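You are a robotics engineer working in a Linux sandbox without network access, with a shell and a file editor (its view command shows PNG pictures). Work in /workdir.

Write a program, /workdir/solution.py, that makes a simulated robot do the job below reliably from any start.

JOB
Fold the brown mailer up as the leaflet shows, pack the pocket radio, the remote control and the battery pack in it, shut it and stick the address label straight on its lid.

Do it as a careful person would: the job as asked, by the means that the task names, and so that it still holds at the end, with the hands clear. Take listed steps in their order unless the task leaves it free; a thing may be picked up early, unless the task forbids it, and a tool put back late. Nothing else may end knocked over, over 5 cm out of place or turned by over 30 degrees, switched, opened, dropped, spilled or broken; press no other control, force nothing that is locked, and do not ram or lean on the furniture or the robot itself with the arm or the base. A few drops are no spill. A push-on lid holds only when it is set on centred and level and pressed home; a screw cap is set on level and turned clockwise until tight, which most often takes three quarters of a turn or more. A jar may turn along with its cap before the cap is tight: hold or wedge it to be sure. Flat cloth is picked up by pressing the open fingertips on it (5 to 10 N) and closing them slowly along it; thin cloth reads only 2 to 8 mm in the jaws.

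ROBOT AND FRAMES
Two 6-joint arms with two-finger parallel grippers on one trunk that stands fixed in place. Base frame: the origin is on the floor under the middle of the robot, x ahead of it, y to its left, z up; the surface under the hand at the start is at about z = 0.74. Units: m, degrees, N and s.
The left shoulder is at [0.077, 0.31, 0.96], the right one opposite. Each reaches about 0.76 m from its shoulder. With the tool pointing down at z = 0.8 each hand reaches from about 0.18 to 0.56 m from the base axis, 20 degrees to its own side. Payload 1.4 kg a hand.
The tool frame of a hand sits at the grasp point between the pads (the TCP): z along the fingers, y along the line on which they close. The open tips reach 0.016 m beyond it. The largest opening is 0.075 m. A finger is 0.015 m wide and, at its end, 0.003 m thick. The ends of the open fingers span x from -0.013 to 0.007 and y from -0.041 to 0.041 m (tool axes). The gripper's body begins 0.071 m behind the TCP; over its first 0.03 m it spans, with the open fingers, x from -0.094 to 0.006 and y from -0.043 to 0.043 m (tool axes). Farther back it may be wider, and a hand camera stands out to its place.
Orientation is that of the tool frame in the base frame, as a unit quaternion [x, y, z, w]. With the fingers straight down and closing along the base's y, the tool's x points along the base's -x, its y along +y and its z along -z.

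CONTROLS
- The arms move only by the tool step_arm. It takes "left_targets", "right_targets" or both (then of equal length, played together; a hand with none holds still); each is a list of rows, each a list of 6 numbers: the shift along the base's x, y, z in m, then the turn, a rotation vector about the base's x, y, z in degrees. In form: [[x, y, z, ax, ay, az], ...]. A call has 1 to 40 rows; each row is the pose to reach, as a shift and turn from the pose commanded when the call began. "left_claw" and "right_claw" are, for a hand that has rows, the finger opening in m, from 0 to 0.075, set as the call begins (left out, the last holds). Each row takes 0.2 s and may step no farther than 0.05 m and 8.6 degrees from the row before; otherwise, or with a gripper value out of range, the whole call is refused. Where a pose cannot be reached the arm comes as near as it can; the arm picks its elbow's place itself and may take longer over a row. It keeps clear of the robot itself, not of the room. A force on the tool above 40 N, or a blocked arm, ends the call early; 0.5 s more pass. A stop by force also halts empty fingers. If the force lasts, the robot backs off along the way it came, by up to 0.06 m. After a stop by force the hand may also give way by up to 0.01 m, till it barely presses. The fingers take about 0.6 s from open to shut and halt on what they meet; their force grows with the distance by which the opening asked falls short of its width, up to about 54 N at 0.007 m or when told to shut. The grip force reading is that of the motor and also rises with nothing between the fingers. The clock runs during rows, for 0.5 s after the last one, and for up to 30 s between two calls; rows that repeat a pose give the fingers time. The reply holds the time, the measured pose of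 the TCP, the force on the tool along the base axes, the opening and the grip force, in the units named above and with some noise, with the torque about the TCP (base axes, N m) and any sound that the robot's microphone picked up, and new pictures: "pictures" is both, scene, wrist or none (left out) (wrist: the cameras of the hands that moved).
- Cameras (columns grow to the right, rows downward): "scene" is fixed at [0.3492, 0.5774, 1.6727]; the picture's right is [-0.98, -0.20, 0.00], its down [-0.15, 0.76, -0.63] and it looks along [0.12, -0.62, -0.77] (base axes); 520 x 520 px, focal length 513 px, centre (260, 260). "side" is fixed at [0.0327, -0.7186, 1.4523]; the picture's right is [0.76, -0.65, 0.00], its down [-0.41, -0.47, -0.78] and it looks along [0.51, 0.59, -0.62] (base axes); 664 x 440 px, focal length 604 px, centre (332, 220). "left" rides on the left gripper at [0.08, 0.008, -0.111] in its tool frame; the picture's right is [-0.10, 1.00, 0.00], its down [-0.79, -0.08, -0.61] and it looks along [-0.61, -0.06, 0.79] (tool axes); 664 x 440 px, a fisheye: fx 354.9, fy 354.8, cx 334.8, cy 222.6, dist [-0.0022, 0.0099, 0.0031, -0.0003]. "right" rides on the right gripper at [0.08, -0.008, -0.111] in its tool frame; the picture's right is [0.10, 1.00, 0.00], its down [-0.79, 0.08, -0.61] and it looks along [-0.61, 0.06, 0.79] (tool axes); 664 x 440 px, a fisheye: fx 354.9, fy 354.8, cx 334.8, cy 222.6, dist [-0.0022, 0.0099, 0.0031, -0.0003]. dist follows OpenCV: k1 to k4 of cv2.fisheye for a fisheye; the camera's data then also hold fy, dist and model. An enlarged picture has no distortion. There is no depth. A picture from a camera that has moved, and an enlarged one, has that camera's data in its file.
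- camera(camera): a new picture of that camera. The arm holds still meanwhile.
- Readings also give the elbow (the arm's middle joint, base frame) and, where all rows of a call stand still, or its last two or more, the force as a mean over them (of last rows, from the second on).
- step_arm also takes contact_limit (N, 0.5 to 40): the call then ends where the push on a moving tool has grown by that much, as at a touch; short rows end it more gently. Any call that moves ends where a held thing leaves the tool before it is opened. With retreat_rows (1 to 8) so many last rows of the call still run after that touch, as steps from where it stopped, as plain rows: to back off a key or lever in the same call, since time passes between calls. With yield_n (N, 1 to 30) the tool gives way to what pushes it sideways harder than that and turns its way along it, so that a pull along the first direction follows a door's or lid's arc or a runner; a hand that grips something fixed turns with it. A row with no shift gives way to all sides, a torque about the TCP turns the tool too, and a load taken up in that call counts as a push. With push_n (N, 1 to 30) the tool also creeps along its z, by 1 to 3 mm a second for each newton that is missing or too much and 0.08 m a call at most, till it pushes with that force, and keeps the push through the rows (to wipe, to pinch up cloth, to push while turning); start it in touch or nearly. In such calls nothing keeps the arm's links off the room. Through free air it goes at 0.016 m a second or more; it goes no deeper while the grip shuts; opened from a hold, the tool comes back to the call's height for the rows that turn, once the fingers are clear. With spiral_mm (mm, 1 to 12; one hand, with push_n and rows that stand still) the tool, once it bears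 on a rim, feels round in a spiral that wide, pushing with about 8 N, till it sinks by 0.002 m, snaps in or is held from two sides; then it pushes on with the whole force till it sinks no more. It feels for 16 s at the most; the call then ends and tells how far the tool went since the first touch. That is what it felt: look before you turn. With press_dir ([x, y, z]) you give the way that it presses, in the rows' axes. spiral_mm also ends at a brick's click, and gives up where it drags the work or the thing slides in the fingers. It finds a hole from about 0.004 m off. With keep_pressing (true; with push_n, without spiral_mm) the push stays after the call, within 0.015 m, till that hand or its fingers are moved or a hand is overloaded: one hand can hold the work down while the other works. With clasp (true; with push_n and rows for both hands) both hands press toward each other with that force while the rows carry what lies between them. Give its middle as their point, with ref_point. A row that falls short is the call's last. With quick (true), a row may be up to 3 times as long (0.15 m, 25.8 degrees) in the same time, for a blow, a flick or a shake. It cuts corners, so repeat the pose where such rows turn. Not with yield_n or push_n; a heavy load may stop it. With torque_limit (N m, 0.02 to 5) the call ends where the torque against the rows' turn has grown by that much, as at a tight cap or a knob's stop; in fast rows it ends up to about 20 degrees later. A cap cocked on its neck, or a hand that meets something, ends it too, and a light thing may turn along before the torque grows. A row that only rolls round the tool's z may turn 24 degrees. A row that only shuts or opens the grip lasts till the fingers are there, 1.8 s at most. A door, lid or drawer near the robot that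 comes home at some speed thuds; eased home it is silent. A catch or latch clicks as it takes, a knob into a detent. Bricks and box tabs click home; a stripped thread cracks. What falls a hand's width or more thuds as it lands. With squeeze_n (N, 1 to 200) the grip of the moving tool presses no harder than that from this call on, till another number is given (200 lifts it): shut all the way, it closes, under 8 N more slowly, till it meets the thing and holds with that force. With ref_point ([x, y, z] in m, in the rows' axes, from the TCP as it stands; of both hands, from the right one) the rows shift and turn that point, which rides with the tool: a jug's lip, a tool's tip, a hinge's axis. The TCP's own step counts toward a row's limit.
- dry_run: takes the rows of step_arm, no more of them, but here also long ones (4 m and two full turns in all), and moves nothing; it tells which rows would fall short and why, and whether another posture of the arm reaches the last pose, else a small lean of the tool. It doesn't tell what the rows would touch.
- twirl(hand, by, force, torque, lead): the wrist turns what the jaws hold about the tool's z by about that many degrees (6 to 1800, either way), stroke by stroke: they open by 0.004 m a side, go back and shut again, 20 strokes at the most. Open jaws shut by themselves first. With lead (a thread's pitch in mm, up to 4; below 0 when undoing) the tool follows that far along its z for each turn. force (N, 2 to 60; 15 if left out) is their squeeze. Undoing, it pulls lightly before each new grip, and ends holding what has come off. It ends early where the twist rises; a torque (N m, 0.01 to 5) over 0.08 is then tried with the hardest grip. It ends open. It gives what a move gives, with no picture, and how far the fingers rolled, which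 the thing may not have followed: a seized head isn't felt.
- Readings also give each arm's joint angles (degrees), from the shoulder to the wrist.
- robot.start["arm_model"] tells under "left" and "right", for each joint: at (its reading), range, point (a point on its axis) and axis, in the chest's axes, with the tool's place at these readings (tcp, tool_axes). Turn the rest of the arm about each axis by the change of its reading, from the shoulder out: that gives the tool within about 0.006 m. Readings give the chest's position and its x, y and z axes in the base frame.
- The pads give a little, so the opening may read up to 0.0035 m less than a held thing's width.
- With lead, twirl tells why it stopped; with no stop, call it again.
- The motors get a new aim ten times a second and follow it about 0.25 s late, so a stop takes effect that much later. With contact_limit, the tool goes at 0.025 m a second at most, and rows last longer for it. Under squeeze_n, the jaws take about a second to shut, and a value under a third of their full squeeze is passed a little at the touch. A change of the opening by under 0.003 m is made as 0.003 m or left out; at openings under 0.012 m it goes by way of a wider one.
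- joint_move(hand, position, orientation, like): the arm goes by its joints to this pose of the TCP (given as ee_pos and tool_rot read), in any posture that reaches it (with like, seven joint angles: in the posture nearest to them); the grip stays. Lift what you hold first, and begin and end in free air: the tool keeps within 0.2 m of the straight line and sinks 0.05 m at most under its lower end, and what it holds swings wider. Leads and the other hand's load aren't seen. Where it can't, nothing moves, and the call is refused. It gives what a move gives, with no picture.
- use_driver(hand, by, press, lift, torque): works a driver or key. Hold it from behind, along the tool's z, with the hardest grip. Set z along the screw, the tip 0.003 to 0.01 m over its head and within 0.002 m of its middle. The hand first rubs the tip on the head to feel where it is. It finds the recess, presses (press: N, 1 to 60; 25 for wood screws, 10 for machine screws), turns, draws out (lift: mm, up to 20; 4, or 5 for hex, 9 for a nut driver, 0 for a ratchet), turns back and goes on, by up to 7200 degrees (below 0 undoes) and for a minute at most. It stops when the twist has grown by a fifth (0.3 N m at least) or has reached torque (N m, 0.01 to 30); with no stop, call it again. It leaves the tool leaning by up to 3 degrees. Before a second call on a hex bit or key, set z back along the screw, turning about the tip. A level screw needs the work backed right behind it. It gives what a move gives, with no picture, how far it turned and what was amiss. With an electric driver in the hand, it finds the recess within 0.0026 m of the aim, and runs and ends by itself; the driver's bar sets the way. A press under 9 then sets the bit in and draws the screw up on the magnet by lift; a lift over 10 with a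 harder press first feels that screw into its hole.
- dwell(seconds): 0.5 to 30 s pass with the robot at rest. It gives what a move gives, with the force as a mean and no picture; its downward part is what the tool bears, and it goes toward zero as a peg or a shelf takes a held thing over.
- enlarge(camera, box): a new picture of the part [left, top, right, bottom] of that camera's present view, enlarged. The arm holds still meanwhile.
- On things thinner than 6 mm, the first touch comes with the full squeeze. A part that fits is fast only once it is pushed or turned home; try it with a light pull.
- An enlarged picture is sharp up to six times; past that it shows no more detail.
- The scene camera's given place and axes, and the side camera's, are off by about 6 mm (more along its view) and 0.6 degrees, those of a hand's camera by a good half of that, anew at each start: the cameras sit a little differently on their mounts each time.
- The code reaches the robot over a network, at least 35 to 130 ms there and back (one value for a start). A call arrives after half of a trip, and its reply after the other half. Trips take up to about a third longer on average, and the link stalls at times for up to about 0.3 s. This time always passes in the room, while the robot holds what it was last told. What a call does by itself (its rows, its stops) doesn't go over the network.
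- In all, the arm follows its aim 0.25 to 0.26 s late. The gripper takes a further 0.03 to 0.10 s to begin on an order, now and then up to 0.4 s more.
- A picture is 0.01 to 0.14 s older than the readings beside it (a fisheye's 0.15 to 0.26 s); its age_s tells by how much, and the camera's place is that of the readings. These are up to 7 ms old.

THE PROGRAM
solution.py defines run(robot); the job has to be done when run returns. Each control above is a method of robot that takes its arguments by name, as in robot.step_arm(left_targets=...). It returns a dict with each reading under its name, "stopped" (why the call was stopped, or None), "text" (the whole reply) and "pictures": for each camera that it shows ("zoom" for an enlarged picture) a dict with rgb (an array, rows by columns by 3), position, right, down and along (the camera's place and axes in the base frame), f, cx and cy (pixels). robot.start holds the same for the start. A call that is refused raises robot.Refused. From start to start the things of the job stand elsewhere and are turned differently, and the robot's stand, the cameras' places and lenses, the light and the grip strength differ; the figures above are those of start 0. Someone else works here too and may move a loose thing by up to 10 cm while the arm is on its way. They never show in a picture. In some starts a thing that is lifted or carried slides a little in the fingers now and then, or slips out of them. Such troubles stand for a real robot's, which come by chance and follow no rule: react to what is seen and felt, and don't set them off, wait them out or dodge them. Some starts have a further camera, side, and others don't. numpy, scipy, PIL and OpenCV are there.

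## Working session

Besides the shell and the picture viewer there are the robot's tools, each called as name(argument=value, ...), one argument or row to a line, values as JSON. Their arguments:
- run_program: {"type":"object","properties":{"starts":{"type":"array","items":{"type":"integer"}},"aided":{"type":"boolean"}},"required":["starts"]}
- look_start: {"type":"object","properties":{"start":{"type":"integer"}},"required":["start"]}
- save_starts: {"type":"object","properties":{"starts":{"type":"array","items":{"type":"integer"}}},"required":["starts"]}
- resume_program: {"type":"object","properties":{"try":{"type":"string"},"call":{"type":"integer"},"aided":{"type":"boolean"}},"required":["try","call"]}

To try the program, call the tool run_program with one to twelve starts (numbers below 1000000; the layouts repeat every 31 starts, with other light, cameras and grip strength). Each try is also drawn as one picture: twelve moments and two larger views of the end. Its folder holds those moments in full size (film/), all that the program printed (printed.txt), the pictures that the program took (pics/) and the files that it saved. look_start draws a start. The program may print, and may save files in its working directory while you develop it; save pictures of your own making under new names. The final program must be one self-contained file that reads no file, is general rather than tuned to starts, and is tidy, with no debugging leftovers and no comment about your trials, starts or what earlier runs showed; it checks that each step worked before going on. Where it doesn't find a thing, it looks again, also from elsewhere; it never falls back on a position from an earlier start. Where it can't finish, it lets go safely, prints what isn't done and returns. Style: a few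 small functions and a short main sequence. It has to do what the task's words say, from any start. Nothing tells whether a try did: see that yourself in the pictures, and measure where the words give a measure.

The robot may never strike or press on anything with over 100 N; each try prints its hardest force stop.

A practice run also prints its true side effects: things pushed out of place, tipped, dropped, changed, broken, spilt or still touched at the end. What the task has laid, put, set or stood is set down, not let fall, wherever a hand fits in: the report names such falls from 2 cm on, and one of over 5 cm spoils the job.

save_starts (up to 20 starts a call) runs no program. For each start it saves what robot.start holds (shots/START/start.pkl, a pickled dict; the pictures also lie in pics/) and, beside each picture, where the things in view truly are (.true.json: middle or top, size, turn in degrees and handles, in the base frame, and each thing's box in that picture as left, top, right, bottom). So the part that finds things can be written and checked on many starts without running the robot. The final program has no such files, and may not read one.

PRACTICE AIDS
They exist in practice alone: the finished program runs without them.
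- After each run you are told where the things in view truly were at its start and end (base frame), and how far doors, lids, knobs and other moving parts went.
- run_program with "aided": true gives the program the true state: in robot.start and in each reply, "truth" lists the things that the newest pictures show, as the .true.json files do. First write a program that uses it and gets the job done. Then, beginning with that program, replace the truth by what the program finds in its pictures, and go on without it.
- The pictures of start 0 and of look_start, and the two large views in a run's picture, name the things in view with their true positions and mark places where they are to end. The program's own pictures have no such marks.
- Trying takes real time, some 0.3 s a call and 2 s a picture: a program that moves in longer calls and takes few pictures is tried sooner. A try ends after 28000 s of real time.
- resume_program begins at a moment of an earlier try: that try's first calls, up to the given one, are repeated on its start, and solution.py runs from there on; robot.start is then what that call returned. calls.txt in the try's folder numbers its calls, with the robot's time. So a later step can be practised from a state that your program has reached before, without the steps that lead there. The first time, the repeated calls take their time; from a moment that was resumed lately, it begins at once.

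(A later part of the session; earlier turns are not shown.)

run_program(
  starts=[1012,1013,1014,1015,1016,1017,1018,1019,1020,1021,1022,1023],
)

```text
start 1012: the program ran to its end; ended at 889 s after 489 calls; force stops 0; side effects: none; picture: runs/149_start1012/film.png
truly, at the start (base frame, m): brown mailer middle [0.478, 0.022, 0.741], turned -96.0 degrees; pocket radio middle [0.449, 0.329, 0.748], turned -86.0 degrees; brown mailer inside top [0.482, 0.022, 0.743], turned -96.0 degrees; remote control middle [0.535, 0.375, 0.748], turned -94.0 degrees; battery pack middle [0.598, 0.262, 0.748], turned -115.0 degrees; address label middle [0.592, -0.3, 0.815], turned -103.0 degrees; brown mailer right front ear middle [0.379, -0.087, 0.741], turned to -0.0 degrees (shut 90.0, open 0.0); brown mailer front wall middle [0.391, 0.032, 0.741], turned to 0.0 degrees (shut 90.0, open 0.0); brown mailer left front ear middle [0.405, 0.15, 0.741], turned to -0.0 degrees (shut 90.0, open 0.0); brown mailer right outer wall middle [0.464, -0.11, 0.741], turned to -0.0 degrees (shut 90.0, open 0.0); brown mailer right wall top middle [0.46, -0.147, 0.741], turned to 0.0 degrees (shut 90.0, open 0.0); brown mailer left inner wall middle [0.5, 0.228, 0.741], turned to 0.0 degrees (shut 90.0, open 0.0); brown mailer left wall top middle [0.496, 0.191, 0.741], turned to 0.0 degrees (shut 90.0, open 0.0); brown mailer right inner wall middle [0.456, -0.183, 0.741], turned to 0.0 degrees (shut 90.0, open 0.0); brown mailer left outer wall middle [0.492, 0.154, 0.741], turned to -0.0 degrees (shut 90.0, open 0.0); brown mailer right back ear middle [0.551, -0.105, 0.741], turned to 0.0 degrees (shut 90.0, open 0.0)
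truly, at the end (base frame, m): brown mailer middle [0.429, 0.003, 0.741], turned -70.0 degrees; pocket radio middle [0.433, 0.012, 0.751], turned -70.0 degrees; brown mailer inside top [0.433, 0.004, 0.743], turned -70.0 degrees; remote control middle [0.436, 0.007, 0.767], turned -70.0 degrees; battery pack middle [0.435, 0.006, 0.782], turned -161.0 degrees; address label middle [0.439, -0.014, 0.809], turned -71.0 degrees; brown mailer left wall top middle [0.397, 0.092, 0.81], turned to 84.8 degrees (shut 90.0, open 0.0); brown mailer right wall top middle [0.461, -0.087, 0.81], turned to 83.7 degrees (shut 90.0, open 0.0); brown mailer right front ear middle [0.432, -0.097, 0.774], turned to 89.5 degrees (shut 90.0, open 0.0); brown mailer left outer wall middle [0.396, 0.096, 0.776], turned to 89.6 degrees (shut 90.0, open 0.0); brown mailer left lid wing middle [0.401, 0.086, 0.782], turned to 89.1 degrees (shut 90.0, open 0.0); brown mailer left back ear middle [0.425, 0.102, 0.774], turned to 89.5 degrees (shut 90.0, open 0.0); brown mailer left inner wall middle [0.398, 0.089, 0.777], turned to 94.6 degrees (shut 90.0, open 0.0); brown mailer left front ear middle [0.368, 0.082, 0.774], turned to 89.5 degrees (shut 90.0, open 0.0); brown mailer right outer wall middle [0.462, -0.09, 0.776], turned to 89.6 degrees (shut 90.0, open 0.0); brown mailer right lid wing middle [0.46, -0.079, 0.782], turned to 89.1 degrees (shut 90.0, open 0.0)
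truly, parts that move: brown mailer right front ear turns from 90 (shut) to 0 (open) degrees: -0 at the start, -76.1 to 164.2 on the way, 89.5 at the end; brown mailer front wall turns from 90 (shut) to 0 (open) degrees: 0 at the start, -1.9 to 161.4 on the way, 89.3 at the end; brown mailer left front ear turns from 90 (shut) to 0 (open) degrees: -0 at the start, -78.9 to 162.7 on the way, 89.5 at the end; brown mailer right outer wall turns from 90 (shut) to 0 (open) degrees: -0 at the start, -0 to 90.4 on the way, 89.6 at the end; brown mailer right wall top turns from 90 (shut) to 0 (open) degrees: 0 at the start, -0.6 to 99.5 on the way, 83.7 at the end; brown mailer left inner wall turns from 90 (shut) to 0 (open) degrees: 0 at the start, -0.1 to 110.6 on the way, 94.6 at the end; brown mailer left wall top turns from 90 (shut) to 0 (open) degrees: 0 at the start, -0.1 to 98.6 on the way, 84.8 at the end; brown mailer right inner wall turns from 90 (shut) to 0 (open) degrees: 0 at the start, -0.5 to 110.2 on the way, 95.6 at the end
the mailer is folded, packed, shut and labelled

start 1013: the program ran to its end; ended at 869 s after 480 calls; force stops 0; side effects: none; picture: runs/149_start1013/film.png
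truly, at the start (base frame, m): brown mailer middle [0.374, -0.118, 0.741], turned -71.0 degrees; pocket radio middle [0.354, 0.218, 0.748], turned -90.0 degrees; brown mailer inside top [0.378, -0.116, 0.743], turned -71.0 degrees; remote control middle [0.425, 0.281, 0.748], turned -96.0 degrees; battery pack middle [0.515, 0.177, 0.748], turned -67.0 degrees; address label middle [0.429, -0.439, 0.815], turned -69.0 degrees; brown mailer front wall middle [0.291, -0.146, 0.741], turned to 0.0 degrees (shut 90.0, open 0.0); brown mailer left front ear middle [0.253, -0.034, 0.741], turned to -0.0 degrees (shut 90.0, open 0.0); brown mailer right front ear middle [0.331, -0.258, 0.741], turned to -0.0 degrees (shut 90.0, open 0.0); brown mailer left outer wall middle [0.33, 0.008, 0.741], turned to -0.0 degrees (shut 90.0, open 0.0); brown mailer back wall middle [0.457, -0.088, 0.741], turned to -0.0 degrees (shut 90.0, open 0.0); brown mailer right outer wall middle [0.418, -0.243, 0.741], turned to -0.0 degrees (shut 90.0, open 0.0); brown mailer left wall top middle [0.318, 0.043, 0.741], turned to 0.0 degrees (shut 90.0, open 0.0); brown mailer left back ear middle [0.416, 0.023, 0.741], turned to 0.0 degrees (shut 90.0, open 0.0); brown mailer right wall top middle [0.43, -0.278, 0.741], turned to 0.0 degrees (shut 90.0, open 0.0); brown mailer right back ear middle [0.495, -0.201, 0.741], turned to 0.0 degrees (shut 90.0, open 0.0)
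truly, at the end (base frame, m): brown mailer middle [0.427, 0.005, 0.741], turned -69.0 degrees; pocket radio middle [0.434, 0.008, 0.751], turned 110.0 degrees; brown mailer inside top [0.431, 0.006, 0.743], turned -69.0 degrees; remote control middle [0.431, 0.007, 0.767], turned -69.0 degrees; battery pack middle [0.435, 0.01, 0.782], turned -69.0 degrees; address label middle [0.431, -0.012, 0.809], turned -71.0 degrees; brown mailer left wall top middle [0.394, 0.094, 0.81], turned to 84.3 degrees (shut 90.0, open 0.0); brown mailer right wall top middle [0.46, -0.084, 0.81], turned to 83.2 degrees (shut 90.0, open 0.0); brown mailer right front ear middle [0.432, -0.095, 0.774], turned to 89.5 degrees (shut 90.0, open 0.0); brown mailer left outer wall middle [0.392, 0.097, 0.776], turned to 89.6 degrees (shut 90.0, open 0.0); brown mailer left lid wing middle [0.398, 0.087, 0.782], turned to 89.1 degrees (shut 90.0, open 0.0); brown mailer left back ear middle [0.421, 0.104, 0.774], turned to 89.5 degrees (shut 90.0, open 0.0); brown mailer left inner wall middle [0.395, 0.09, 0.777], turned to 95.0 degrees (shut 90.0, open 0.0); brown mailer right outer wall middle [0.462, -0.088, 0.776], turned to 89.6 degrees (shut 90.0, open 0.0); brown mailer right lid wing middle [0.459, -0.077, 0.782], turned to 89.1 degrees (shut 90.0, open 0.0); brown mailer right inner wall middle [0.459, -0.081, 0.777], turned to 96.1 degrees (shut 90.0, open 0.0)
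truly, parts that move: brown mailer front wall turns from 90 (shut) to 0 (open) degrees: 0 at the start, -0.8 to 160.9 on the way, 89.3 at the end; brown mailer left front ear turns from 90 (shut) to 0 (open) degrees: -0 at the start, -77 to 165.8 on the way, 89.5 at the end; brown mailer right front ear turns from 90 (shut) to 0 (open) degrees: -0 at the start, -71.6 to 164.1 on the way, 89.5 at the end; brown mailer left outer wall turns from 90 (shut) to 0 (open) degrees: -0 at the start, -0 to 90.4 on the way, 89.6 at the end; brown mailer back wall turns from 90 (shut) to 0 (open) degrees: -0 at the start, -0.2 to 110 on the way, 91.1 at the end; brown mailer right outer wall turns from 90 (shut) to 0 (open) degrees: -0 at the start, -0 to 90.4 on the way, 89.6 at the end; brown mailer left wall top turns from 90 (shut) to 0 (open) degrees: 0 at the start, -0.4 to 99.2 on the way, 84.3 at the end; brown mailer left back ear turns from 90 (shut) to 0 (open) degrees: 0 at the start, 0 to 143.9 on the way, 89.5 at the end
the mailer is folded, packed, shut and labelled

start 1014: the program ran to its end; ended at 871 s after 485 calls; force stops 0; side effects: none; picture: runs/149_start1014/film.png
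truly, at the start (base frame, m): brown mailer middle [0.308, -0.044, 0.741], turned -83.0 degrees; pocket radio middle [0.282, 0.287, 0.748], turned -60.0 degrees; brown mailer inside top [0.312, -0.043, 0.743], turned -83.0 degrees; remote control middle [0.393, 0.275, 0.748], turned -70.0 degrees; battery pack middle [0.492, 0.228, 0.748], turned -122.0 degrees; address label middle [0.442, -0.397, 0.815], turned -57.0 degrees; brown mailer left inner wall middle [0.284, 0.162, 0.741], turned to 0.0 degrees (shut 90.0, open 0.0); brown mailer left wall top middle [0.288, 0.125, 0.741], turned to 0.0 degrees (shut 90.0, open 0.0); brown mailer left back ear middle [0.38, 0.085, 0.741], turned to 0.0 degrees (shut 90.0, open 0.0); brown mailer left outer wall middle [0.292, 0.088, 0.741], turned to -0.0 degrees (shut 90.0, open 0.0); brown mailer front wall middle [0.221, -0.054, 0.741], turned to -0.0 degrees (shut 90.0, open 0.0); brown mailer left lid wing middle [0.468, 0.088, 0.741], turned to 0.0 degrees (shut 90.0, open 0.0); brown mailer right front ear middle [0.236, -0.172, 0.741], turned to -0.0 degrees (shut 90.0, open 0.0); brown mailer right outer wall middle [0.323, -0.175, 0.741], turned to -0.0 degrees (shut 90.0, open 0.0); brown mailer back wall middle [0.395, -0.033, 0.741], turned to -0.0 degrees (shut 90.0, open 0.0); brown mailer left front ear middle [0.208, 0.064, 0.741], turned to -0.0 degrees (shut 90.0, open 0.0)
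truly, at the end (base frame, m): brown mailer middle [0.431, 0.006, 0.741], turned -60.0 degrees; pocket radio middle [0.437, 0.01, 0.751], turned -60.0 degrees; brown mailer inside top [0.434, 0.008, 0.743], turned -60.0 degrees; remote control middle [0.435, 0.009, 0.767], turned -60.0 degrees; battery pack middle [0.439, 0.011, 0.782], turned -151.0 degrees; address label middle [0.44, -0.013, 0.809], turned -61.0 degrees; brown mailer left wall top middle [0.383, 0.088, 0.81], turned to 84.9 degrees (shut 90.0, open 0.0); brown mailer right wall top middle [0.478, -0.076, 0.81], turned to 86.8 degrees (shut 90.0, open 0.0); brown mailer right front ear middle [0.452, -0.091, 0.774], turned to 89.5 degrees (shut 90.0, open 0.0); brown mailer left back ear middle [0.408, 0.103, 0.774], turned to 89.5 degrees (shut 90.0, open 0.0); brown mailer left outer wall middle [0.381, 0.091, 0.776], turned to 89.6 degrees (shut 90.0, open 0.0); brown mailer left lid wing middle [0.388, 0.083, 0.782], turned to 89.1 degrees (shut 90.0, open 0.0); brown mailer left inner wall middle [0.384, 0.085, 0.777], turned to 94.5 degrees (shut 90.0, open 0.0); brown mailer right outer wall middle [0.48, -0.079, 0.776], turned to 89.6 degrees (shut 90.0, open 0.0); brown mailer right lid wing middle [0.476, -0.068, 0.782], turned to 89.1 degrees (shut 90.0, open 0.0); brown mailer left front ear middle [0.356, 0.073, 0.774], turned to 89.5 degrees (shut 90.0, open 0.0)
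truly, parts that move: brown mailer left inner wall turns from 90 (shut) to 0 (open) degrees: 0 at the start, -0.2 to 109.9 on the way, 94.5 at the end; brown mailer left wall top turns from 90 (shut) to 0 (open) degrees: 0 at the start, -0.4 to 98.7 on the way, 84.9 at the end; brown mailer left back ear turns from 90 (shut) to 0 (open) degrees: 0 at the start, 0 to 144.6 on the way, 89.5 at the end; brown mailer left outer wall turns from 90 (shut) to 0 (open) degrees: -0 at the start, -0 to 90.4 on the way, 89.6 at the end; brown mailer front wall turns from 90 (shut) to 0 (open) degrees: -0 at the start, -2.8 to 160.3 on the way, 89.3 at the end; brown mailer left lid wing turns from 90 (shut) to 0 (open) degrees: 0 at the start, 0 to 103.3 on the way, 89.1 at the end; brown mailer right front ear turns from 90 (shut) to 0 (open) degrees: -0 at the start, -69.5 to 163.6 on the way, 89.5 at the end; brown mailer right outer wall turns from 90 (shut) to 0 (open) degrees: -0 at the start, -0 to 90.4 on the way, 89.6 at the end
the mailer is folded, packed, shut and labelled

start 1015: the program ran to its end; ended at 927 s after 507 calls; force stops 0; side effects: none; picture: runs/149_start1015/film.png
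truly, at the start (base frame, m): brown mailer middle [0.301, -0.111, 0.741], turned -71.0 degrees; pocket radio middle [0.288, 0.216, 0.748], turned -76.0 degrees; brown mailer inside top [0.304, -0.11, 0.743], turned -71.0 degrees; remote control middle [0.412, 0.271, 0.748], turned -91.0 degrees; battery pack middle [0.483, 0.208, 0.748], turned -53.0 degrees; address label middle [0.428, -0.467, 0.815], turned -94.0 degrees; brown mailer right outer wall middle [0.344, -0.236, 0.741], turned to -0.0 degrees (shut 90.0, open 0.0); brown mailer right back ear middle [0.421, -0.195, 0.741], turned to 0.0 degrees (shut 90.0, open 0.0); brown mailer left back ear middle [0.344, 0.03, 0.741], turned to 0.0 degrees (shut 90.0, open 0.0); brown mailer left wall top middle [0.245, 0.049, 0.741], turned to 0.0 degrees (shut 90.0, open 0.0); brown mailer left inner wall middle [0.233, 0.084, 0.741], turned to 0.0 degrees (shut 90.0, open 0.0); brown mailer back wall middle [0.384, -0.082, 0.741], turned to -0.0 degrees (shut 90.0, open 0.0); brown mailer right wall top middle [0.356, -0.272, 0.741], turned to 0.0 degrees (shut 90.0, open 0.0); brown mailer left outer wall middle [0.257, 0.014, 0.741], turned to -0.0 degrees (shut 90.0, open 0.0); brown mailer left lid wing middle [0.429, 0.052, 0.741], turned to 0.0 degrees (shut 90.0, open 0.0); brown mailer right front ear middle [0.258, -0.252, 0.741], turned to -0.0 degrees (shut 90.0, open 0.0)
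truly, at the end (base frame, m): brown mailer middle [0.442, -0.004, 0.741], turned -71.0 degrees; pocket radio middle [0.449, -0.001, 0.751], turned -71.0 degrees; brown mailer inside top [0.446, -0.002, 0.743], turned -71.0 degrees; remote control middle [0.451, -0.003, 0.767], turned -70.0 degrees; battery pack middle [0.45, -0.003, 0.782], turned -71.0 degrees; address label middle [0.445, -0.015, 0.809], turned -72.0 degrees; brown mailer left wall top middle [0.411, 0.086, 0.81], turned to 84.1 degrees (shut 90.0, open 0.0); brown mailer right wall top middle [0.474, -0.094, 0.81], turned to 85.5 degrees (shut 90.0, open 0.0); brown mailer right front ear middle [0.445, -0.104, 0.774], turned to 89.5 degrees (shut 90.0, open 0.0); brown mailer left outer wall middle [0.41, 0.089, 0.776], turned to 89.6 degrees (shut 90.0, open 0.0); brown mailer left lid wing middle [0.415, 0.079, 0.782], turned to 89.1 degrees (shut 90.0, open 0.0); brown mailer left inner wall middle [0.412, 0.083, 0.777], turned to 95.3 degrees (shut 90.0, open 0.0); brown mailer left back ear middle [0.439, 0.096, 0.774], turned to 89.5 degrees (shut 90.0, open 0.0); brown mailer right outer wall middle [0.475, -0.097, 0.776], turned to 89.6 degrees (shut 90.0, open 0.0); brown mailer right lid wing middle [0.473, -0.086, 0.782], turned to 89.1 degrees (shut 90.0, open 0.0); brown mailer right inner wall middle [0.472, -0.09, 0.777], turned to 93.9 degrees (shut 90.0, open 0.0)
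truly, parts that move: brown mailer right outer wall turns from 90 (shut) to 0 (open) degrees: -0 at the start, -0 to 90.4 on the way, 89.6 at the end; brown mailer right back ear turns from 90 (shut) to 0 (open) degrees: 0 at the start, 0 to 148.8 on the way, 89.5 at the end; brown mailer left back ear turns from 90 (shut) to 0 (open) degrees: 0 at the start, 0 to 149.3 on the way, 89.5 at the end; brown mailer left wall top turns from 90 (shut) to 0 (open) degrees: 0 at the start, -0.6 to 98.1 on the way, 84.1 at the end; brown mailer left inner wall turns from 90 (shut) to 0 (open) degrees: 0 at the start, -0.5 to 110.3 on the way, 95.3 at the end; brown mailer back wall turns from 90 (shut) to 0 (open) degrees: -0 at the start, -0.2 to 107.8 on the way, 91.1 at the end; brown mailer right wall top turns from 90 (shut) to 0 (open) degrees: 0 at the start, 0 to 99.4 on the way, 85.5 at the end; brown mailer left outer wall turns from 90 (shut) to 0 (open) degrees: -0 at the start, -0 to 90.4 on the way, 89.6 at the end
the mailer is folded, packed, shut and labelled

start 1016: the program ran to its end; ended at 856 s after 490 calls; force stops 0; side effects: none; picture: runs/149_start1016/film.png
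truly, at the start (base frame, m): brown mailer middle [0.317, -0.011, 0.741], turned -109.0 degrees; pocket radio middle [0.273, 0.306, 0.748], turned -81.0 degrees; brown mailer inside top [0.321, -0.012, 0.743], turned -109.0 degrees; remote control middle [0.365, 0.38, 0.748], turned -86.0 degrees; battery pack middle [0.453, 0.288, 0.748], turned -108.0 degrees; address label middle [0.383, -0.373, 0.815], turned -63.0 degrees; brown mailer right outer wall middle [0.274, -0.136, 0.741], turned to -0.0 degrees (shut 90.0, open 0.0); brown mailer right front ear middle [0.196, -0.095, 0.741], turned to -0.0 degrees (shut 90.0, open 0.0); brown mailer right wall top middle [0.261, -0.172, 0.741], turned to 0.0 degrees (shut 90.0, open 0.0); brown mailer front wall middle [0.234, 0.018, 0.741], turned to 0.0 degrees (shut 90.0, open 0.0); brown mailer right back ear middle [0.36, -0.152, 0.741], turned to 0.0 degrees (shut 90.0, open 0.0); brown mailer right inner wall middle [0.249, -0.206, 0.741], turned to 0.0 degrees (shut 90.0, open 0.0); brown mailer left inner wall middle [0.384, 0.184, 0.741], turned to 0.0 degrees (shut 90.0, open 0.0); brown mailer back wall middle [0.4, -0.04, 0.741], turned to -0.0 degrees (shut 90.0, open 0.0); brown mailer left wall top middle [0.372, 0.15, 0.741], turned to 0.0 degrees (shut 90.0, open 0.0); brown mailer left front ear middle [0.274, 0.13, 0.741], turned to -0.0 degrees (shut 90.0, open 0.0)
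truly, at the end (base frame, m): brown mailer middle [0.432, 0.004, 0.741], turned -70.0 degrees; pocket radio middle [0.438, 0.009, 0.751], turned -70.0 degrees; brown mailer inside top [0.436, 0.005, 0.743], turned -70.0 degrees; remote control middle [0.436, 0.003, 0.767], turned -70.0 degrees; battery pack middle [0.44, 0.008, 0.782], turned -71.0 degrees; address label middle [0.437, -0.017, 0.809], turned -70.0 degrees; brown mailer left wall top middle [0.399, 0.093, 0.81], turned to 85.5 degrees (shut 90.0, open 0.0); brown mailer right wall top middle [0.465, -0.085, 0.81], turned to 86.4 degrees (shut 90.0, open 0.0); brown mailer left outer wall middle [0.398, 0.096, 0.776], turned to 89.6 degrees (shut 90.0, open 0.0); brown mailer right front ear middle [0.436, -0.096, 0.774], turned to 89.5 degrees (shut 90.0, open 0.0); brown mailer left lid wing middle [0.403, 0.086, 0.782], turned to 89.1 degrees (shut 90.0, open 0.0); brown mailer left inner wall middle [0.4, 0.09, 0.777], turned to 93.8 degrees (shut 90.0, open 0.0); brown mailer left back ear middle [0.426, 0.103, 0.774], turned to 89.5 degrees (shut 90.0, open 0.0); brown mailer left front ear middle [0.37, 0.083, 0.774], turned to 89.5 degrees (shut 90.0, open 0.0); brown mailer right outer wall middle [0.466, -0.089, 0.776], turned to 89.6 degrees (shut 90.0, open 0.0); brown mailer right lid wing middle [0.464, -0.078, 0.782], turned to 89.1 degrees (shut 90.0, open 0.0)
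truly, parts that move: brown mailer right outer wall turns from 90 (shut) to 0 (open) degrees: -0 at the start, -5.5 to 90.4 on the way, 89.6 at the end; brown mailer right front ear turns from 90 (shut) to 0 (open) degrees: -0 at the start, -71.9 to 163.8 on the way, 89.5 at the end; brown mailer right wall top turns from 90 (shut) to 0 (open) degrees: 0 at the start, -2.5 to 99.5 on the way, 86.4 at the end; brown mailer front wall turns from 90 (shut) to 0 (open) degrees: 0 at the start, -1 to 160.7 on the way, 89.3 at the end; brown mailer right back ear turns from 90 (shut) to 0 (open) degrees: 0 at the start, 0 to 147.6 on the way, 89.5 at the end; brown mailer right inner wall turns from 90 (shut) to 0 (open) degrees: 0 at the start, -1 to 111 on the way, 93 at the end; brown mailer left inner wall turns from 90 (shut) to 0 (open) degrees: 0 at the start, 0 to 110.1 on the way, 93.8 at the end; brown mailer back wall turns from 90 (shut) to 0 (open) degrees: -0 at the start, -0.2 to 109.1 on the way, 91.1 at the end
the mailer is folded, packed, shut and labelled

start 1017: the program ran to its end; ended at 834 s after 477 calls; force stops 0; side effects: none; picture: runs/149_start1017/film.png
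truly, at the start (base frame, m): brown mailer middle [0.397, 0.04, 0.741], turned -98.0 degrees; pocket radio middle [0.418, 0.331, 0.748], turned -92.0 degrees; brown mailer inside top [0.401, 0.039, 0.743], turned -98.0 degrees; remote control middle [0.498, 0.332, 0.748], turned -75.0 degrees; battery pack middle [0.587, 0.335, 0.748], turned -108.0 degrees; address label middle [0.505, -0.324, 0.815], turned -126.0 degrees; label feeder middle [0.535, -0.346, 0.777], turned -126.0 degrees; brown mailer right inner wall middle [0.368, -0.165, 0.741], turned to 0.0 degrees (shut 90.0, open 0.0); duster middle [0.545, -0.572, 0.761], its own corners [[0.621, -0.52, 0.741], [0.626, -0.598, 0.741], [0.47, -0.607, 0.741], [0.574, -0.53, 0.768]], 23% lying open; brown mailer right wall top middle [0.374, -0.129, 0.741], turned to 0.0 degrees (shut 90.0, open 0.0); brown mailer right outer wall middle [0.379, -0.092, 0.741], turned to -0.0 degrees (shut 90.0, open 0.0); brown mailer right front ear middle [0.295, -0.066, 0.741], turned to -0.0 degrees (shut 90.0, open 0.0); brown mailer right back ear middle [0.466, -0.09, 0.741], turned to 0.0 degrees (shut 90.0, open 0.0); brown mailer left inner wall middle [0.426, 0.244, 0.741], turned to 0.0 degrees (shut 90.0, open 0.0); brown mailer left front ear middle [0.328, 0.169, 0.741], turned to -0.0 degrees (shut 90.0, open 0.0); brown mailer left wall top middle [0.421, 0.208, 0.741], turned to 0.0 degrees (shut 90.0, open 0.0)
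truly, at the end (base frame, m): brown mailer middle [0.416, 0.004, 0.741], turned -109.0 degrees; pocket radio middle [0.427, 0.01, 0.751], turned 71.0 degrees; brown mailer inside top [0.42, 0.003, 0.743], turned -109.0 degrees; remote control middle [0.424, 0.003, 0.767], turned -110.0 degrees; battery pack middle [0.426, 0.003, 0.782], turned 162.0 degrees; address label middle [0.411, -0.016, 0.809], turned -109.0 degrees; brown mailer right wall top middle [0.385, -0.086, 0.81], turned to 86.2 degrees (shut 90.0, open 0.0); brown mailer left wall top middle [0.448, 0.094, 0.81], turned to 85.0 degrees (shut 90.0, open 0.0); brown mailer left front ear middle [0.419, 0.104, 0.774], turned to 89.5 degrees (shut 90.0, open 0.0); brown mailer right outer wall middle [0.384, -0.089, 0.776], turned to 89.6 degrees (shut 90.0, open 0.0); brown mailer right lid wing middle [0.389, -0.079, 0.782], turned to 89.1 degrees (shut 90.0, open 0.0); brown mailer right inner wall middle [0.386, -0.082, 0.777], turned to 93.2 degrees (shut 90.0, open 0.0); brown mailer right back ear middle [0.413, -0.095, 0.774], turned to 89.5 degrees (shut 90.0, open 0.0); brown mailer left outer wall middle [0.449, 0.097, 0.776], turned to 89.6 degrees (shut 90.0, open 0.0); brown mailer left lid wing middle [0.447, 0.086, 0.782], turned to 89.1 degrees (shut 90.0, open 0.0); brown mailer left inner wall middle [0.446, 0.091, 0.777], turned to 94.3 degrees (shut 90.0, open 0.0)
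truly, parts that move: brown mailer right inner wall turns from 90 (shut) to 0 (open) degrees: 0 at the start, -0.2 to 110.1 on the way, 93.2 at the end; brown mailer right wall top turns from 90 (shut) to 0 (open) degrees: 0 at the start, -0.2 to 99.4 on the way, 86.2 at the end; brown mailer right outer wall turns from 90 (shut) to 0 (open) degrees: -0 at the start, -0 to 90.4 on the way, 89.6 at the end; brown mailer right front ear turns from 90 (shut) to 0 (open) degrees: -0 at the start, -73.7 to 164.2 on the way, 89.5 at the end; brown mailer right back ear turns from 90 (shut) to 0 (open) degrees: 0 at the start, 0 to 146.5 on the way, 89.5 at the end; brown mailer left inner wall turns from 90 (shut) to 0 (open) degrees: 0 at the start, -0.1 to 109.4 on the way, 94.3 at the end; brown mailer left front ear turns from 90 (shut) to 0 (open) degrees: -0 at the start, -78.5 to 165.3 on the way, 89.5 at the end; brown mailer left wall top turns from 90 (shut) to 0 (open) degrees: 0 at the start, -0.1 to 99.3 on the way, 85 at the end
the mailer is folded, packed, shut and labelled

start 1018: the program ran to its end; ended at 1081 s after 602 calls; force stops 1, the hardest at 40 N; side effects: none; picture: runs/149_start1018/film.png
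truly, at the start (base frame, m): brown mailer middle [0.391, 0.007, 0.741], turned -97.0 degrees; pocket radio middle [0.257, 0.347, 0.748], turned -107.0 degrees; brown mailer inside top [0.395, 0.006, 0.743], turned -97.0 degrees; remote control middle [0.348, 0.388, 0.748], turned -81.0 degrees; battery pack middle [0.497, 0.361, 0.748], turned -68.0 degrees; address label middle [0.422, -0.282, 0.815], turned -114.0 degrees; label feeder middle [0.457, -0.297, 0.777], turned -114.0 degrees; brown mailer left front ear middle [0.32, 0.136, 0.741], turned to -0.0 degrees (shut 90.0, open 0.0); brown mailer left inner wall middle [0.417, 0.212, 0.741], turned to 0.0 degrees (shut 90.0, open 0.0); duster middle [0.445, -0.522, 0.761], its own corners [[0.521, -0.47, 0.741], [0.525, -0.548, 0.741], [0.369, -0.557, 0.741], [0.474, -0.48, 0.768]], 23% lying open; brown mailer left wall top middle [0.413, 0.176, 0.741], turned to 0.0 degrees (shut 90.0, open 0.0); brown mailer left outer wall middle [0.408, 0.138, 0.741], turned to -0.0 degrees (shut 90.0, open 0.0); brown mailer right inner wall middle [0.365, -0.198, 0.741], turned to 0.0 degrees (shut 90.0, open 0.0); brown mailer right wall top middle [0.37, -0.162, 0.741], turned to 0.0 degrees (shut 90.0, open 0.0); brown mailer front wall middle [0.304, 0.018, 0.741], turned to 0.0 degrees (shut 90.0, open 0.0); brown mailer left back ear middle [0.492, 0.114, 0.741], turned to 0.0 degrees (shut 90.0, open 0.0)
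truly, at the end (base frame, m): brown mailer middle [0.447, 0.041, 0.741], turned -108.0 degrees; pocket radio middle [0.457, 0.04, 0.751], turned -109.0 degrees; brown mailer inside top [0.451, 0.039, 0.743], turned -108.0 degrees; remote control middle [0.454, 0.037, 0.767], turned -108.0 degrees; battery pack middle [0.459, 0.039, 0.782], turned -107.0 degrees; address label middle [0.439, 0.021, 0.809], turned -109.0 degrees; brown mailer right wall top middle [0.418, -0.05, 0.81], turned to 84.3 degrees (shut 90.0, open 0.0); brown mailer left wall top middle [0.477, 0.131, 0.81], turned to 83.8 degrees (shut 90.0, open 0.0); brown mailer left front ear middle [0.448, 0.14, 0.774], turned to 89.5 degrees (shut 90.0, open 0.0); brown mailer right outer wall middle [0.417, -0.053, 0.776], turned to 89.6 degrees (shut 90.0, open 0.0); brown mailer left outer wall middle [0.478, 0.134, 0.776], turned to 89.6 degrees (shut 90.0, open 0.0); brown mailer right lid wing middle [0.422, -0.043, 0.782], turned to 89.1 degrees (shut 90.0, open 0.0); brown mailer left lid wing middle [0.476, 0.123, 0.782], turned to 89.1 degrees (shut 90.0, open 0.0); brown mailer right back ear middle [0.446, -0.059, 0.774], turned to 89.5 degrees (shut 90.0, open 0.0); brown mailer right inner wall middle [0.419, -0.046, 0.777], turned to 95.1 degrees (shut 90.0, open 0.0); brown mailer left inner wall middle [0.476, 0.127, 0.777], turned to 95.6 degrees (shut 90.0, open 0.0)
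truly, parts that move: brown mailer left front ear turns from 90 (shut) to 0 (open) degrees: -0 at the start, -75.3 to 164.9 on the way, 89.5 at the end; brown mailer left inner wall turns from 90 (shut) to 0 (open) degrees: 0 at the start, 0 to 110 on the way, 95.6 at the end; brown mailer left wall top turns from 90 (shut) to 0 (open) degrees: 0 at the start, 0 to 98.4 on the way, 83.8 at the end; brown mailer left outer wall turns from 90 (shut) to 0 (open) degrees: -0 at the start, -0.2 to 90.4 on the way, 89.6 at the end; brown mailer right inner wall turns from 90 (shut) to 0 (open) degrees: 0 at the start, -1.4 to 111.4 on the way, 95.1 at the end; brown mailer right wall top turns from 90 (shut) to 0 (open) degrees: 0 at the start, -2.1 to 99.5 on the way, 84.3 at the end; brown mailer front wall turns from 90 (shut) to 0 (open) degrees: 0 at the start, -2.2 to 160.3 on the way, 89.3 at the end; brown mailer left back ear turns from 90 (shut) to 0 (open) degrees: 0 at the start, 0 to 146.1 on the way, 89.5 at the end
pack: the pocket radio is not where it was
pack: the pocket radio slipped from the fingers
pack: stopped in row 6 (right hand): the force on the tool passed its limit at 40 N (the readings are from after the stop); the commanded pose is now the measured one
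pack: the remote control slipped from the fingers
the mailer is folded, packed, shut and labelled

start 1019: the program ran to its end; ended at 863 s after 486 calls; force stops 0; side effects: none; picture: runs/149_start1019/film.png
truly, at the start (base frame, m): brown mailer middle [0.314, 0.035, 0.741], turned -102.0 degrees; pocket radio middle [0.297, 0.339, 0.748], turned -110.0 degrees; brown mailer inside top [0.318, 0.034, 0.743], turned -102.0 degrees; remote control middle [0.382, 0.385, 0.748], turned -90.0 degrees; battery pack middle [0.446, 0.337, 0.748], turned -91.0 degrees; address label middle [0.393, -0.326, 0.815], turned -84.0 degrees; brown mailer left inner wall middle [0.358, 0.237, 0.741], turned to 0.0 degrees (shut 90.0, open 0.0); brown mailer left wall top middle [0.35, 0.201, 0.741], turned to 0.0 degrees (shut 90.0, open 0.0); brown mailer left front ear middle [0.254, 0.169, 0.741], turned to -0.0 degrees (shut 90.0, open 0.0); brown mailer left outer wall middle [0.342, 0.164, 0.741], turned to -0.0 degrees (shut 90.0, open 0.0); brown mailer right outer wall middle [0.286, -0.095, 0.741], turned to -0.0 degrees (shut 90.0, open 0.0); brown mailer right front ear middle [0.204, -0.063, 0.741], turned to -0.0 degrees (shut 90.0, open 0.0); brown mailer front wall middle [0.228, 0.053, 0.741], turned to 0.0 degrees (shut 90.0, open 0.0); brown mailer right wall top middle [0.278, -0.131, 0.741], turned to 0.0 degrees (shut 90.0, open 0.0); brown mailer right back ear middle [0.373, -0.1, 0.741], turned to 0.0 degrees (shut 90.0, open 0.0); brown mailer back wall middle [0.4, 0.016, 0.741], turned to -0.0 degrees (shut 90.0, open 0.0)
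truly, at the end (base frame, m): brown mailer middle [0.425, -0.003, 0.741], turned -79.0 degrees; pocket radio middle [0.432, 0.0, 0.751], turned 99.0 degrees; brown mailer inside top [0.429, -0.003, 0.743], turned -79.0 degrees; remote control middle [0.431, 0.0, 0.767], turned -79.0 degrees; battery pack middle [0.436, -0.001, 0.782], turned -79.0 degrees; address label middle [0.429, -0.021, 0.809], turned -80.0 degrees; brown mailer left wall top middle [0.407, 0.09, 0.81], turned to 84.6 degrees (shut 90.0, open 0.0); brown mailer right wall top middle [0.443, -0.097, 0.81], turned to 87.1 degrees (shut 90.0, open 0.0); brown mailer left outer wall middle [0.406, 0.093, 0.776], turned to 89.6 degrees (shut 90.0, open 0.0); brown mailer right outer wall middle [0.444, -0.1, 0.776], turned to 89.6 degrees (shut 90.0, open 0.0); brown mailer left lid wing middle [0.41, 0.083, 0.782], turned to 89.1 degrees (shut 90.0, open 0.0); brown mailer right lid wing middle [0.443, -0.089, 0.782], turned to 88.2 degrees (shut 90.0, open 0.0); brown mailer left inner wall middle [0.407, 0.086, 0.777], turned to 94.8 degrees (shut 90.0, open 0.0); brown mailer left front ear middle [0.377, 0.084, 0.774], turned to 89.5 degrees (shut 90.0, open 0.0); brown mailer right inner wall middle [0.443, -0.093, 0.776], turned to 93.2 degrees (shut 90.0, open 0.0); brown mailer left back ear middle [0.435, 0.096, 0.774], turned to 89.5 degrees (shut 90.0, open 0.0)
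truly, parts that move: brown mailer left inner wall turns from 90 (shut) to 0 (open) degrees: 0 at the start, 0 to 111.1 on the way, 94.8 at the end; brown mailer left wall top turns from 90 (shut) to 0 (open) degrees: 0 at the start, -0.1 to 99.1 on the way, 84.6 at the end; brown mailer left front ear turns from 90 (shut) to 0 (open) degrees: -0 at the start, -76.4 to 165 on the way, 89.5 at the end; brown mailer left outer wall turns from 90 (shut) to 0 (open) degrees: -0 at the start, -0 to 90.4 on the way, 89.6 at the end; brown mailer right outer wall turns from 90 (shut) to 0 (open) degrees: -0 at the start, -0 to 90.4 on the way, 89.6 at the end; brown mailer right front ear turns from 90 (shut) to 0 (open) degrees: -0 at the start, -71.3 to 163.9 on the way, 89.5 at the end; brown mailer front wall turns from 90 (shut) to 0 (open) degrees: 0 at the start, -2.4 to 160.7 on the way, 89.3 at the end; brown mailer right wall top turns from 90 (shut) to 0 (open) degrees: 0 at the start, -0.8 to 99.5 on the way, 87.1 at the end
the mailer is folded, packed, shut and labelled

start 1020: the program ran to its end; ended at 868 s after 484 calls; force stops 0; side effects: none; picture: runs/149_start1020/film.png
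truly, at the start (base frame, m): brown mailer middle [0.309, -0.168, 0.741], turned -108.0 degrees; pocket radio middle [0.304, 0.187, 0.748], turned -80.0 degrees; brown mailer inside top [0.313, -0.169, 0.743], turned -108.0 degrees; remote control middle [0.382, 0.184, 0.748], turned -93.0 degrees; battery pack middle [0.452, 0.171, 0.748], turned -108.0 degrees; address label middle [0.458, -0.49, 0.815], turned -64.0 degrees; brown mailer back wall middle [0.393, -0.195, 0.741], turned to -0.0 degrees (shut 90.0, open 0.0); brown mailer right back ear middle [0.354, -0.308, 0.741], turned to 0.0 degrees (shut 90.0, open 0.0); brown mailer right outer wall middle [0.268, -0.294, 0.741], turned to -0.0 degrees (shut 90.0, open 0.0); brown mailer right wall top middle [0.256, -0.329, 0.741], turned to 0.0 degrees (shut 90.0, open 0.0); brown mailer front wall middle [0.226, -0.14, 0.741], turned to 0.0 degrees (shut 90.0, open 0.0); brown mailer right front ear middle [0.19, -0.253, 0.741], turned to -0.0 degrees (shut 90.0, open 0.0); brown mailer lid middle [0.475, -0.222, 0.741], turned to -0.0 degrees (shut 90.0, open 0.0); brown mailer right lid wing middle [0.439, -0.329, 0.741], turned to 0.0 degrees (shut 90.0, open 0.0); brown mailer right inner wall middle [0.244, -0.364, 0.741], turned to 0.0 degrees (shut 90.0, open 0.0); brown mailer left back ear middle [0.429, -0.082, 0.741], turned to 0.0 degrees (shut 90.0, open 0.0)
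truly, at the end (base frame, m): brown mailer middle [0.442, 0.003, 0.741], turned -60.0 degrees; pocket radio middle [0.444, 0.002, 0.751], turned -57.0 degrees; brown mailer inside top [0.445, 0.005, 0.743], turned -60.0 degrees; remote control middle [0.441, 0.005, 0.767], turned -57.0 degrees; battery pack middle [0.442, 0.007, 0.782], turned -148.0 degrees; address label middle [0.449, -0.02, 0.809], turned -62.0 degrees; brown mailer left wall top middle [0.395, 0.085, 0.81], turned to 84.9 degrees (shut 90.0, open 0.0); brown mailer right wall top middle [0.489, -0.08, 0.81], turned to 85.0 degrees (shut 90.0, open 0.0); brown mailer right front ear middle [0.463, -0.095, 0.774], turned to 89.5 degrees (shut 90.0, open 0.0); brown mailer left back ear middle [0.42, 0.1, 0.774], turned to 89.5 degrees (shut 90.0, open 0.0); brown mailer left outer wall middle [0.393, 0.088, 0.776], turned to 89.6 degrees (shut 90.0, open 0.0); brown mailer left lid wing middle [0.4, 0.08, 0.782], turned to 89.1 degrees (shut 90.0, open 0.0); brown mailer left inner wall middle [0.396, 0.082, 0.777], turned to 94.5 degrees (shut 90.0, open 0.0); brown mailer right outer wall middle [0.491, -0.083, 0.776], turned to 89.6 degrees (shut 90.0, open 0.0); brown mailer right lid wing middle [0.487, -0.072, 0.782], turned to 89.1 degrees (shut 90.0, open 0.0); brown mailer right inner wall middle [0.487, -0.076, 0.777], turned to 94.4 degrees (shut 90.0, open 0.0)
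truly, parts that move: brown mailer back wall turns from 90 (shut) to 0 (open) degrees: -0 at the start, -0.2 to 108.1 on the way, 91.1 at the end; brown mailer right back ear turns from 90 (shut) to 0 (open) degrees: 0 at the start, 0 to 144.9 on the way, 89.5 at the end; brown mailer right outer wall turns from 90 (shut) to 0 (open) degrees: -0 at the start, -0 to 90.4 on the way, 89.6 at the end; brown mailer right wall top turns from 90 (shut) to 0 (open) degrees: 0 at the start, -0.2 to 99.4 on the way, 85 at the end; brown mailer front wall turns from 90 (shut) to 0 (open) degrees: 0 at the start, -0.1 to 160.7 on the way, 89.3 at the end; brown mailer right front ear turns from 90 (shut) to 0 (open) degrees: -0 at the start, -71.5 to 164.6 on the way, 89.5 at the end; brown mailer lid turns from 90 (shut) to 0 (open) degrees: -0 at the start, -0 to 91.5 on the way, 91.4 at the end; brown mailer right lid wing turns from 90 (shut) to 0 (open) degrees: 0 at the start, -0.3 to 99.3 on the way, 89.1 at the end
the mailer is folded, packed, shut and labelled

start 1021: the program ran to its end; ended at 892 s after 495 calls; force stops 0; side effects: none; picture: runs/149_start1021/film.png
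truly, at the start (base frame, m): brown mailer middle [0.378, -0.037, 0.741], turned -105.0 degrees; pocket radio middle [0.325, 0.247, 0.748], turned -113.0 degrees; brown mailer inside top [0.382, -0.038, 0.743], turned -105.0 degrees; remote control middle [0.417, 0.302, 0.748], turned -98.0 degrees; battery pack middle [0.5, 0.26, 0.748], turned -63.0 degrees; address label middle [0.434, -0.381, 0.815], turned -72.0 degrees; brown mailer front wall middle [0.294, -0.014, 0.741], turned to 0.0 degrees (shut 90.0, open 0.0); brown mailer right front ear middle [0.263, -0.129, 0.741], turned to -0.0 degrees (shut 90.0, open 0.0); brown mailer right outer wall middle [0.343, -0.165, 0.741], turned to -0.0 degrees (shut 90.0, open 0.0); brown mailer right wall top middle [0.334, -0.201, 0.741], turned to 0.0 degrees (shut 90.0, open 0.0); brown mailer left front ear middle [0.326, 0.1, 0.741], turned to -0.0 degrees (shut 90.0, open 0.0); brown mailer right inner wall middle [0.324, -0.236, 0.741], turned to 0.0 degrees (shut 90.0, open 0.0); brown mailer back wall middle [0.463, -0.06, 0.741], turned to -0.0 degrees (shut 90.0, open 0.0); brown mailer right back ear middle [0.431, -0.175, 0.741], turned to 0.0 degrees (shut 90.0, open 0.0); brown mailer left outer wall middle [0.413, 0.091, 0.741], turned to -0.0 degrees (shut 90.0, open 0.0); brown mailer left wall top middle [0.423, 0.127, 0.741], turned to 0.0 degrees (shut 90.0, open 0.0)
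truly, at the end (base frame, m): brown mailer middle [0.424, 0.0, 0.741], turned -70.0 degrees; pocket radio middle [0.432, 0.004, 0.751], turned -70.0 degrees; brown mailer inside top [0.428, 0.002, 0.743], turned -70.0 degrees; remote control middle [0.43, 0.005, 0.767], turned -71.0 degrees; battery pack middle [0.432, 0.004, 0.782], turned -71.0 degrees; address label middle [0.433, -0.019, 0.809], turned -71.0 degrees; brown mailer left wall top middle [0.392, 0.09, 0.81], turned to 83.8 degrees (shut 90.0, open 0.0); brown mailer right wall top middle [0.456, -0.089, 0.81], turned to 84.5 degrees (shut 90.0, open 0.0); brown mailer right front ear middle [0.428, -0.099, 0.774], turned to 89.5 degrees (shut 90.0, open 0.0); brown mailer left outer wall middle [0.39, 0.093, 0.776], turned to 89.6 degrees (shut 90.0, open 0.0); brown mailer left lid wing middle [0.396, 0.083, 0.782], turned to 89.1 degrees (shut 90.0, open 0.0); brown mailer left inner wall middle [0.393, 0.086, 0.777], turned to 95.5 degrees (shut 90.0, open 0.0); brown mailer left back ear middle [0.419, 0.1, 0.774], turned to 89.5 degrees (shut 90.0, open 0.0); brown mailer right outer wall middle [0.457, -0.092, 0.776], turned to 89.6 degrees (shut 90.0, open 0.0); brown mailer left front ear middle [0.363, 0.079, 0.774], turned to 89.5 degrees (shut 90.0, open 0.0); brown mailer right lid wing middle [0.455, -0.081, 0.782], turned to 89.1 degrees (shut 90.0, open 0.0)
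truly, parts that move: brown mailer front wall turns from 90 (shut) to 0 (open) degrees: 0 at the start, -0.6 to 161 on the way, 89.3 at the end; brown mailer right front ear turns from 90 (shut) to 0 (open) degrees: -0 at the start, -72.2 to 164.5 on the way, 89.5 at the end; brown mailer right outer wall turns from 90 (shut) to 0 (open) degrees: -0 at the start, -0 to 90.4 on the way, 89.6 at the end; brown mailer right wall top turns from 90 (shut) to 0 (open) degrees: 0 at the start, -0.6 to 99.6 on the way, 84.5 at the end; brown mailer left front ear turns from 90 (shut) to 0 (open) degrees: -0 at the start, -77.3 to 164.6 on the way, 89.5 at the end; brown mailer right inner wall turns from 90 (shut) to 0 (open) degrees: 0 at the start, -0.4 to 111 on the way, 94.8 at the end; brown mailer back wall turns from 90 (shut) to 0 (open) degrees: -0 at the start, -0.1 to 109.4 on the way, 91.1 at the end; brown mailer right back ear turns from 90 (shut) to 0 (open) degrees: 0 at the start, 0 to 149.2 on the way, 89.5 at the end
the mailer is folded, packed, shut and labelled

start 1022: the program ran to its end; ended at 839 s after 474 calls; force stops 0; side effects: none; picture: runs/149_start1022/film.png
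truly, at the start (base frame, m): brown mailer middle [0.42, -0.148, 0.741], turned -92.0 degrees; pocket radio middle [0.349, 0.184, 0.748], turned -79.0 degrees; brown mailer inside top [0.424, -0.148, 0.743], turned -92.0 degrees; remote control middle [0.433, 0.195, 0.748], turned -79.0 degrees; battery pack middle [0.517, 0.112, 0.748], turned -52.0 degrees; address label middle [0.435, -0.468, 0.815], turned -90.0 degrees; brown mailer front wall middle [0.332, -0.146, 0.741], turned to 0.0 degrees (shut 90.0, open 0.0); brown mailer right front ear middle [0.33, -0.265, 0.741], turned to -0.0 degrees (shut 90.0, open 0.0); brown mailer left front ear middle [0.337, -0.027, 0.741], turned to -0.0 degrees (shut 90.0, open 0.0); brown mailer right outer wall middle [0.416, -0.281, 0.741], turned to -0.0 degrees (shut 90.0, open 0.0); brown mailer right wall top middle [0.415, -0.318, 0.741], turned to 0.0 degrees (shut 90.0, open 0.0); brown mailer left outer wall middle [0.424, -0.016, 0.741], turned to -0.0 degrees (shut 90.0, open 0.0); teal shorts middle [0.589, 0.459, 0.776], its own corners (two of the hem, then the upper outer ends) [[0.539, 0.472, 0.741], [0.544, 0.354, 0.741], [0.655, 0.341, 0.744], [0.677, 0.49, 0.742]], the middle of its top edge [0.609, 0.384, 0.741], 18% lying open; brown mailer back wall middle [0.508, -0.151, 0.741], turned to -0.0 degrees (shut 90.0, open 0.0); brown mailer right inner wall middle [0.414, -0.355, 0.741], turned to 0.0 degrees (shut 90.0, open 0.0); brown mailer left wall top middle [0.425, 0.021, 0.741], turned to 0.0 degrees (shut 90.0, open 0.0)
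truly, at the end (base frame, m): brown mailer middle [0.431, -0.007, 0.741], turned -71.0 degrees; pocket radio middle [0.437, -0.001, 0.751], turned -72.0 degrees; brown mailer inside top [0.435, -0.006, 0.743], turned -71.0 degrees; remote control middle [0.437, -0.005, 0.767], turned -71.0 degrees; battery pack middle [0.439, -0.004, 0.782], turned -73.0 degrees; address label middle [0.438, -0.024, 0.809], turned -72.0 degrees; brown mailer left wall top middle [0.4, 0.083, 0.81], turned to 84.5 degrees (shut 90.0, open 0.0); brown mailer right wall top middle [0.462, -0.097, 0.81], turned to 85.3 degrees (shut 90.0, open 0.0); brown mailer right front ear middle [0.433, -0.107, 0.774], turned to 89.5 degrees (shut 90.0, open 0.0); brown mailer left outer wall middle [0.399, 0.086, 0.776], turned to 89.6 degrees (shut 90.0, open 0.0); brown mailer left lid wing middle [0.404, 0.076, 0.782], turned to 89.1 degrees (shut 90.0, open 0.0); brown mailer left inner wall middle [0.401, 0.08, 0.777], turned to 94.9 degrees (shut 90.0, open 0.0); brown mailer left back ear middle [0.428, 0.093, 0.774], turned to 89.5 degrees (shut 90.0, open 0.0); brown mailer right outer wall middle [0.463, -0.1, 0.776], turned to 89.6 degrees (shut 90.0, open 0.0); brown mailer left front ear middle [0.371, 0.073, 0.774], turned to 89.5 degrees (shut 90.0, open 0.0); brown mailer right lid wing middle [0.461, -0.089, 0.782], turned to 89.1 degrees (shut 90.0, open 0.0)
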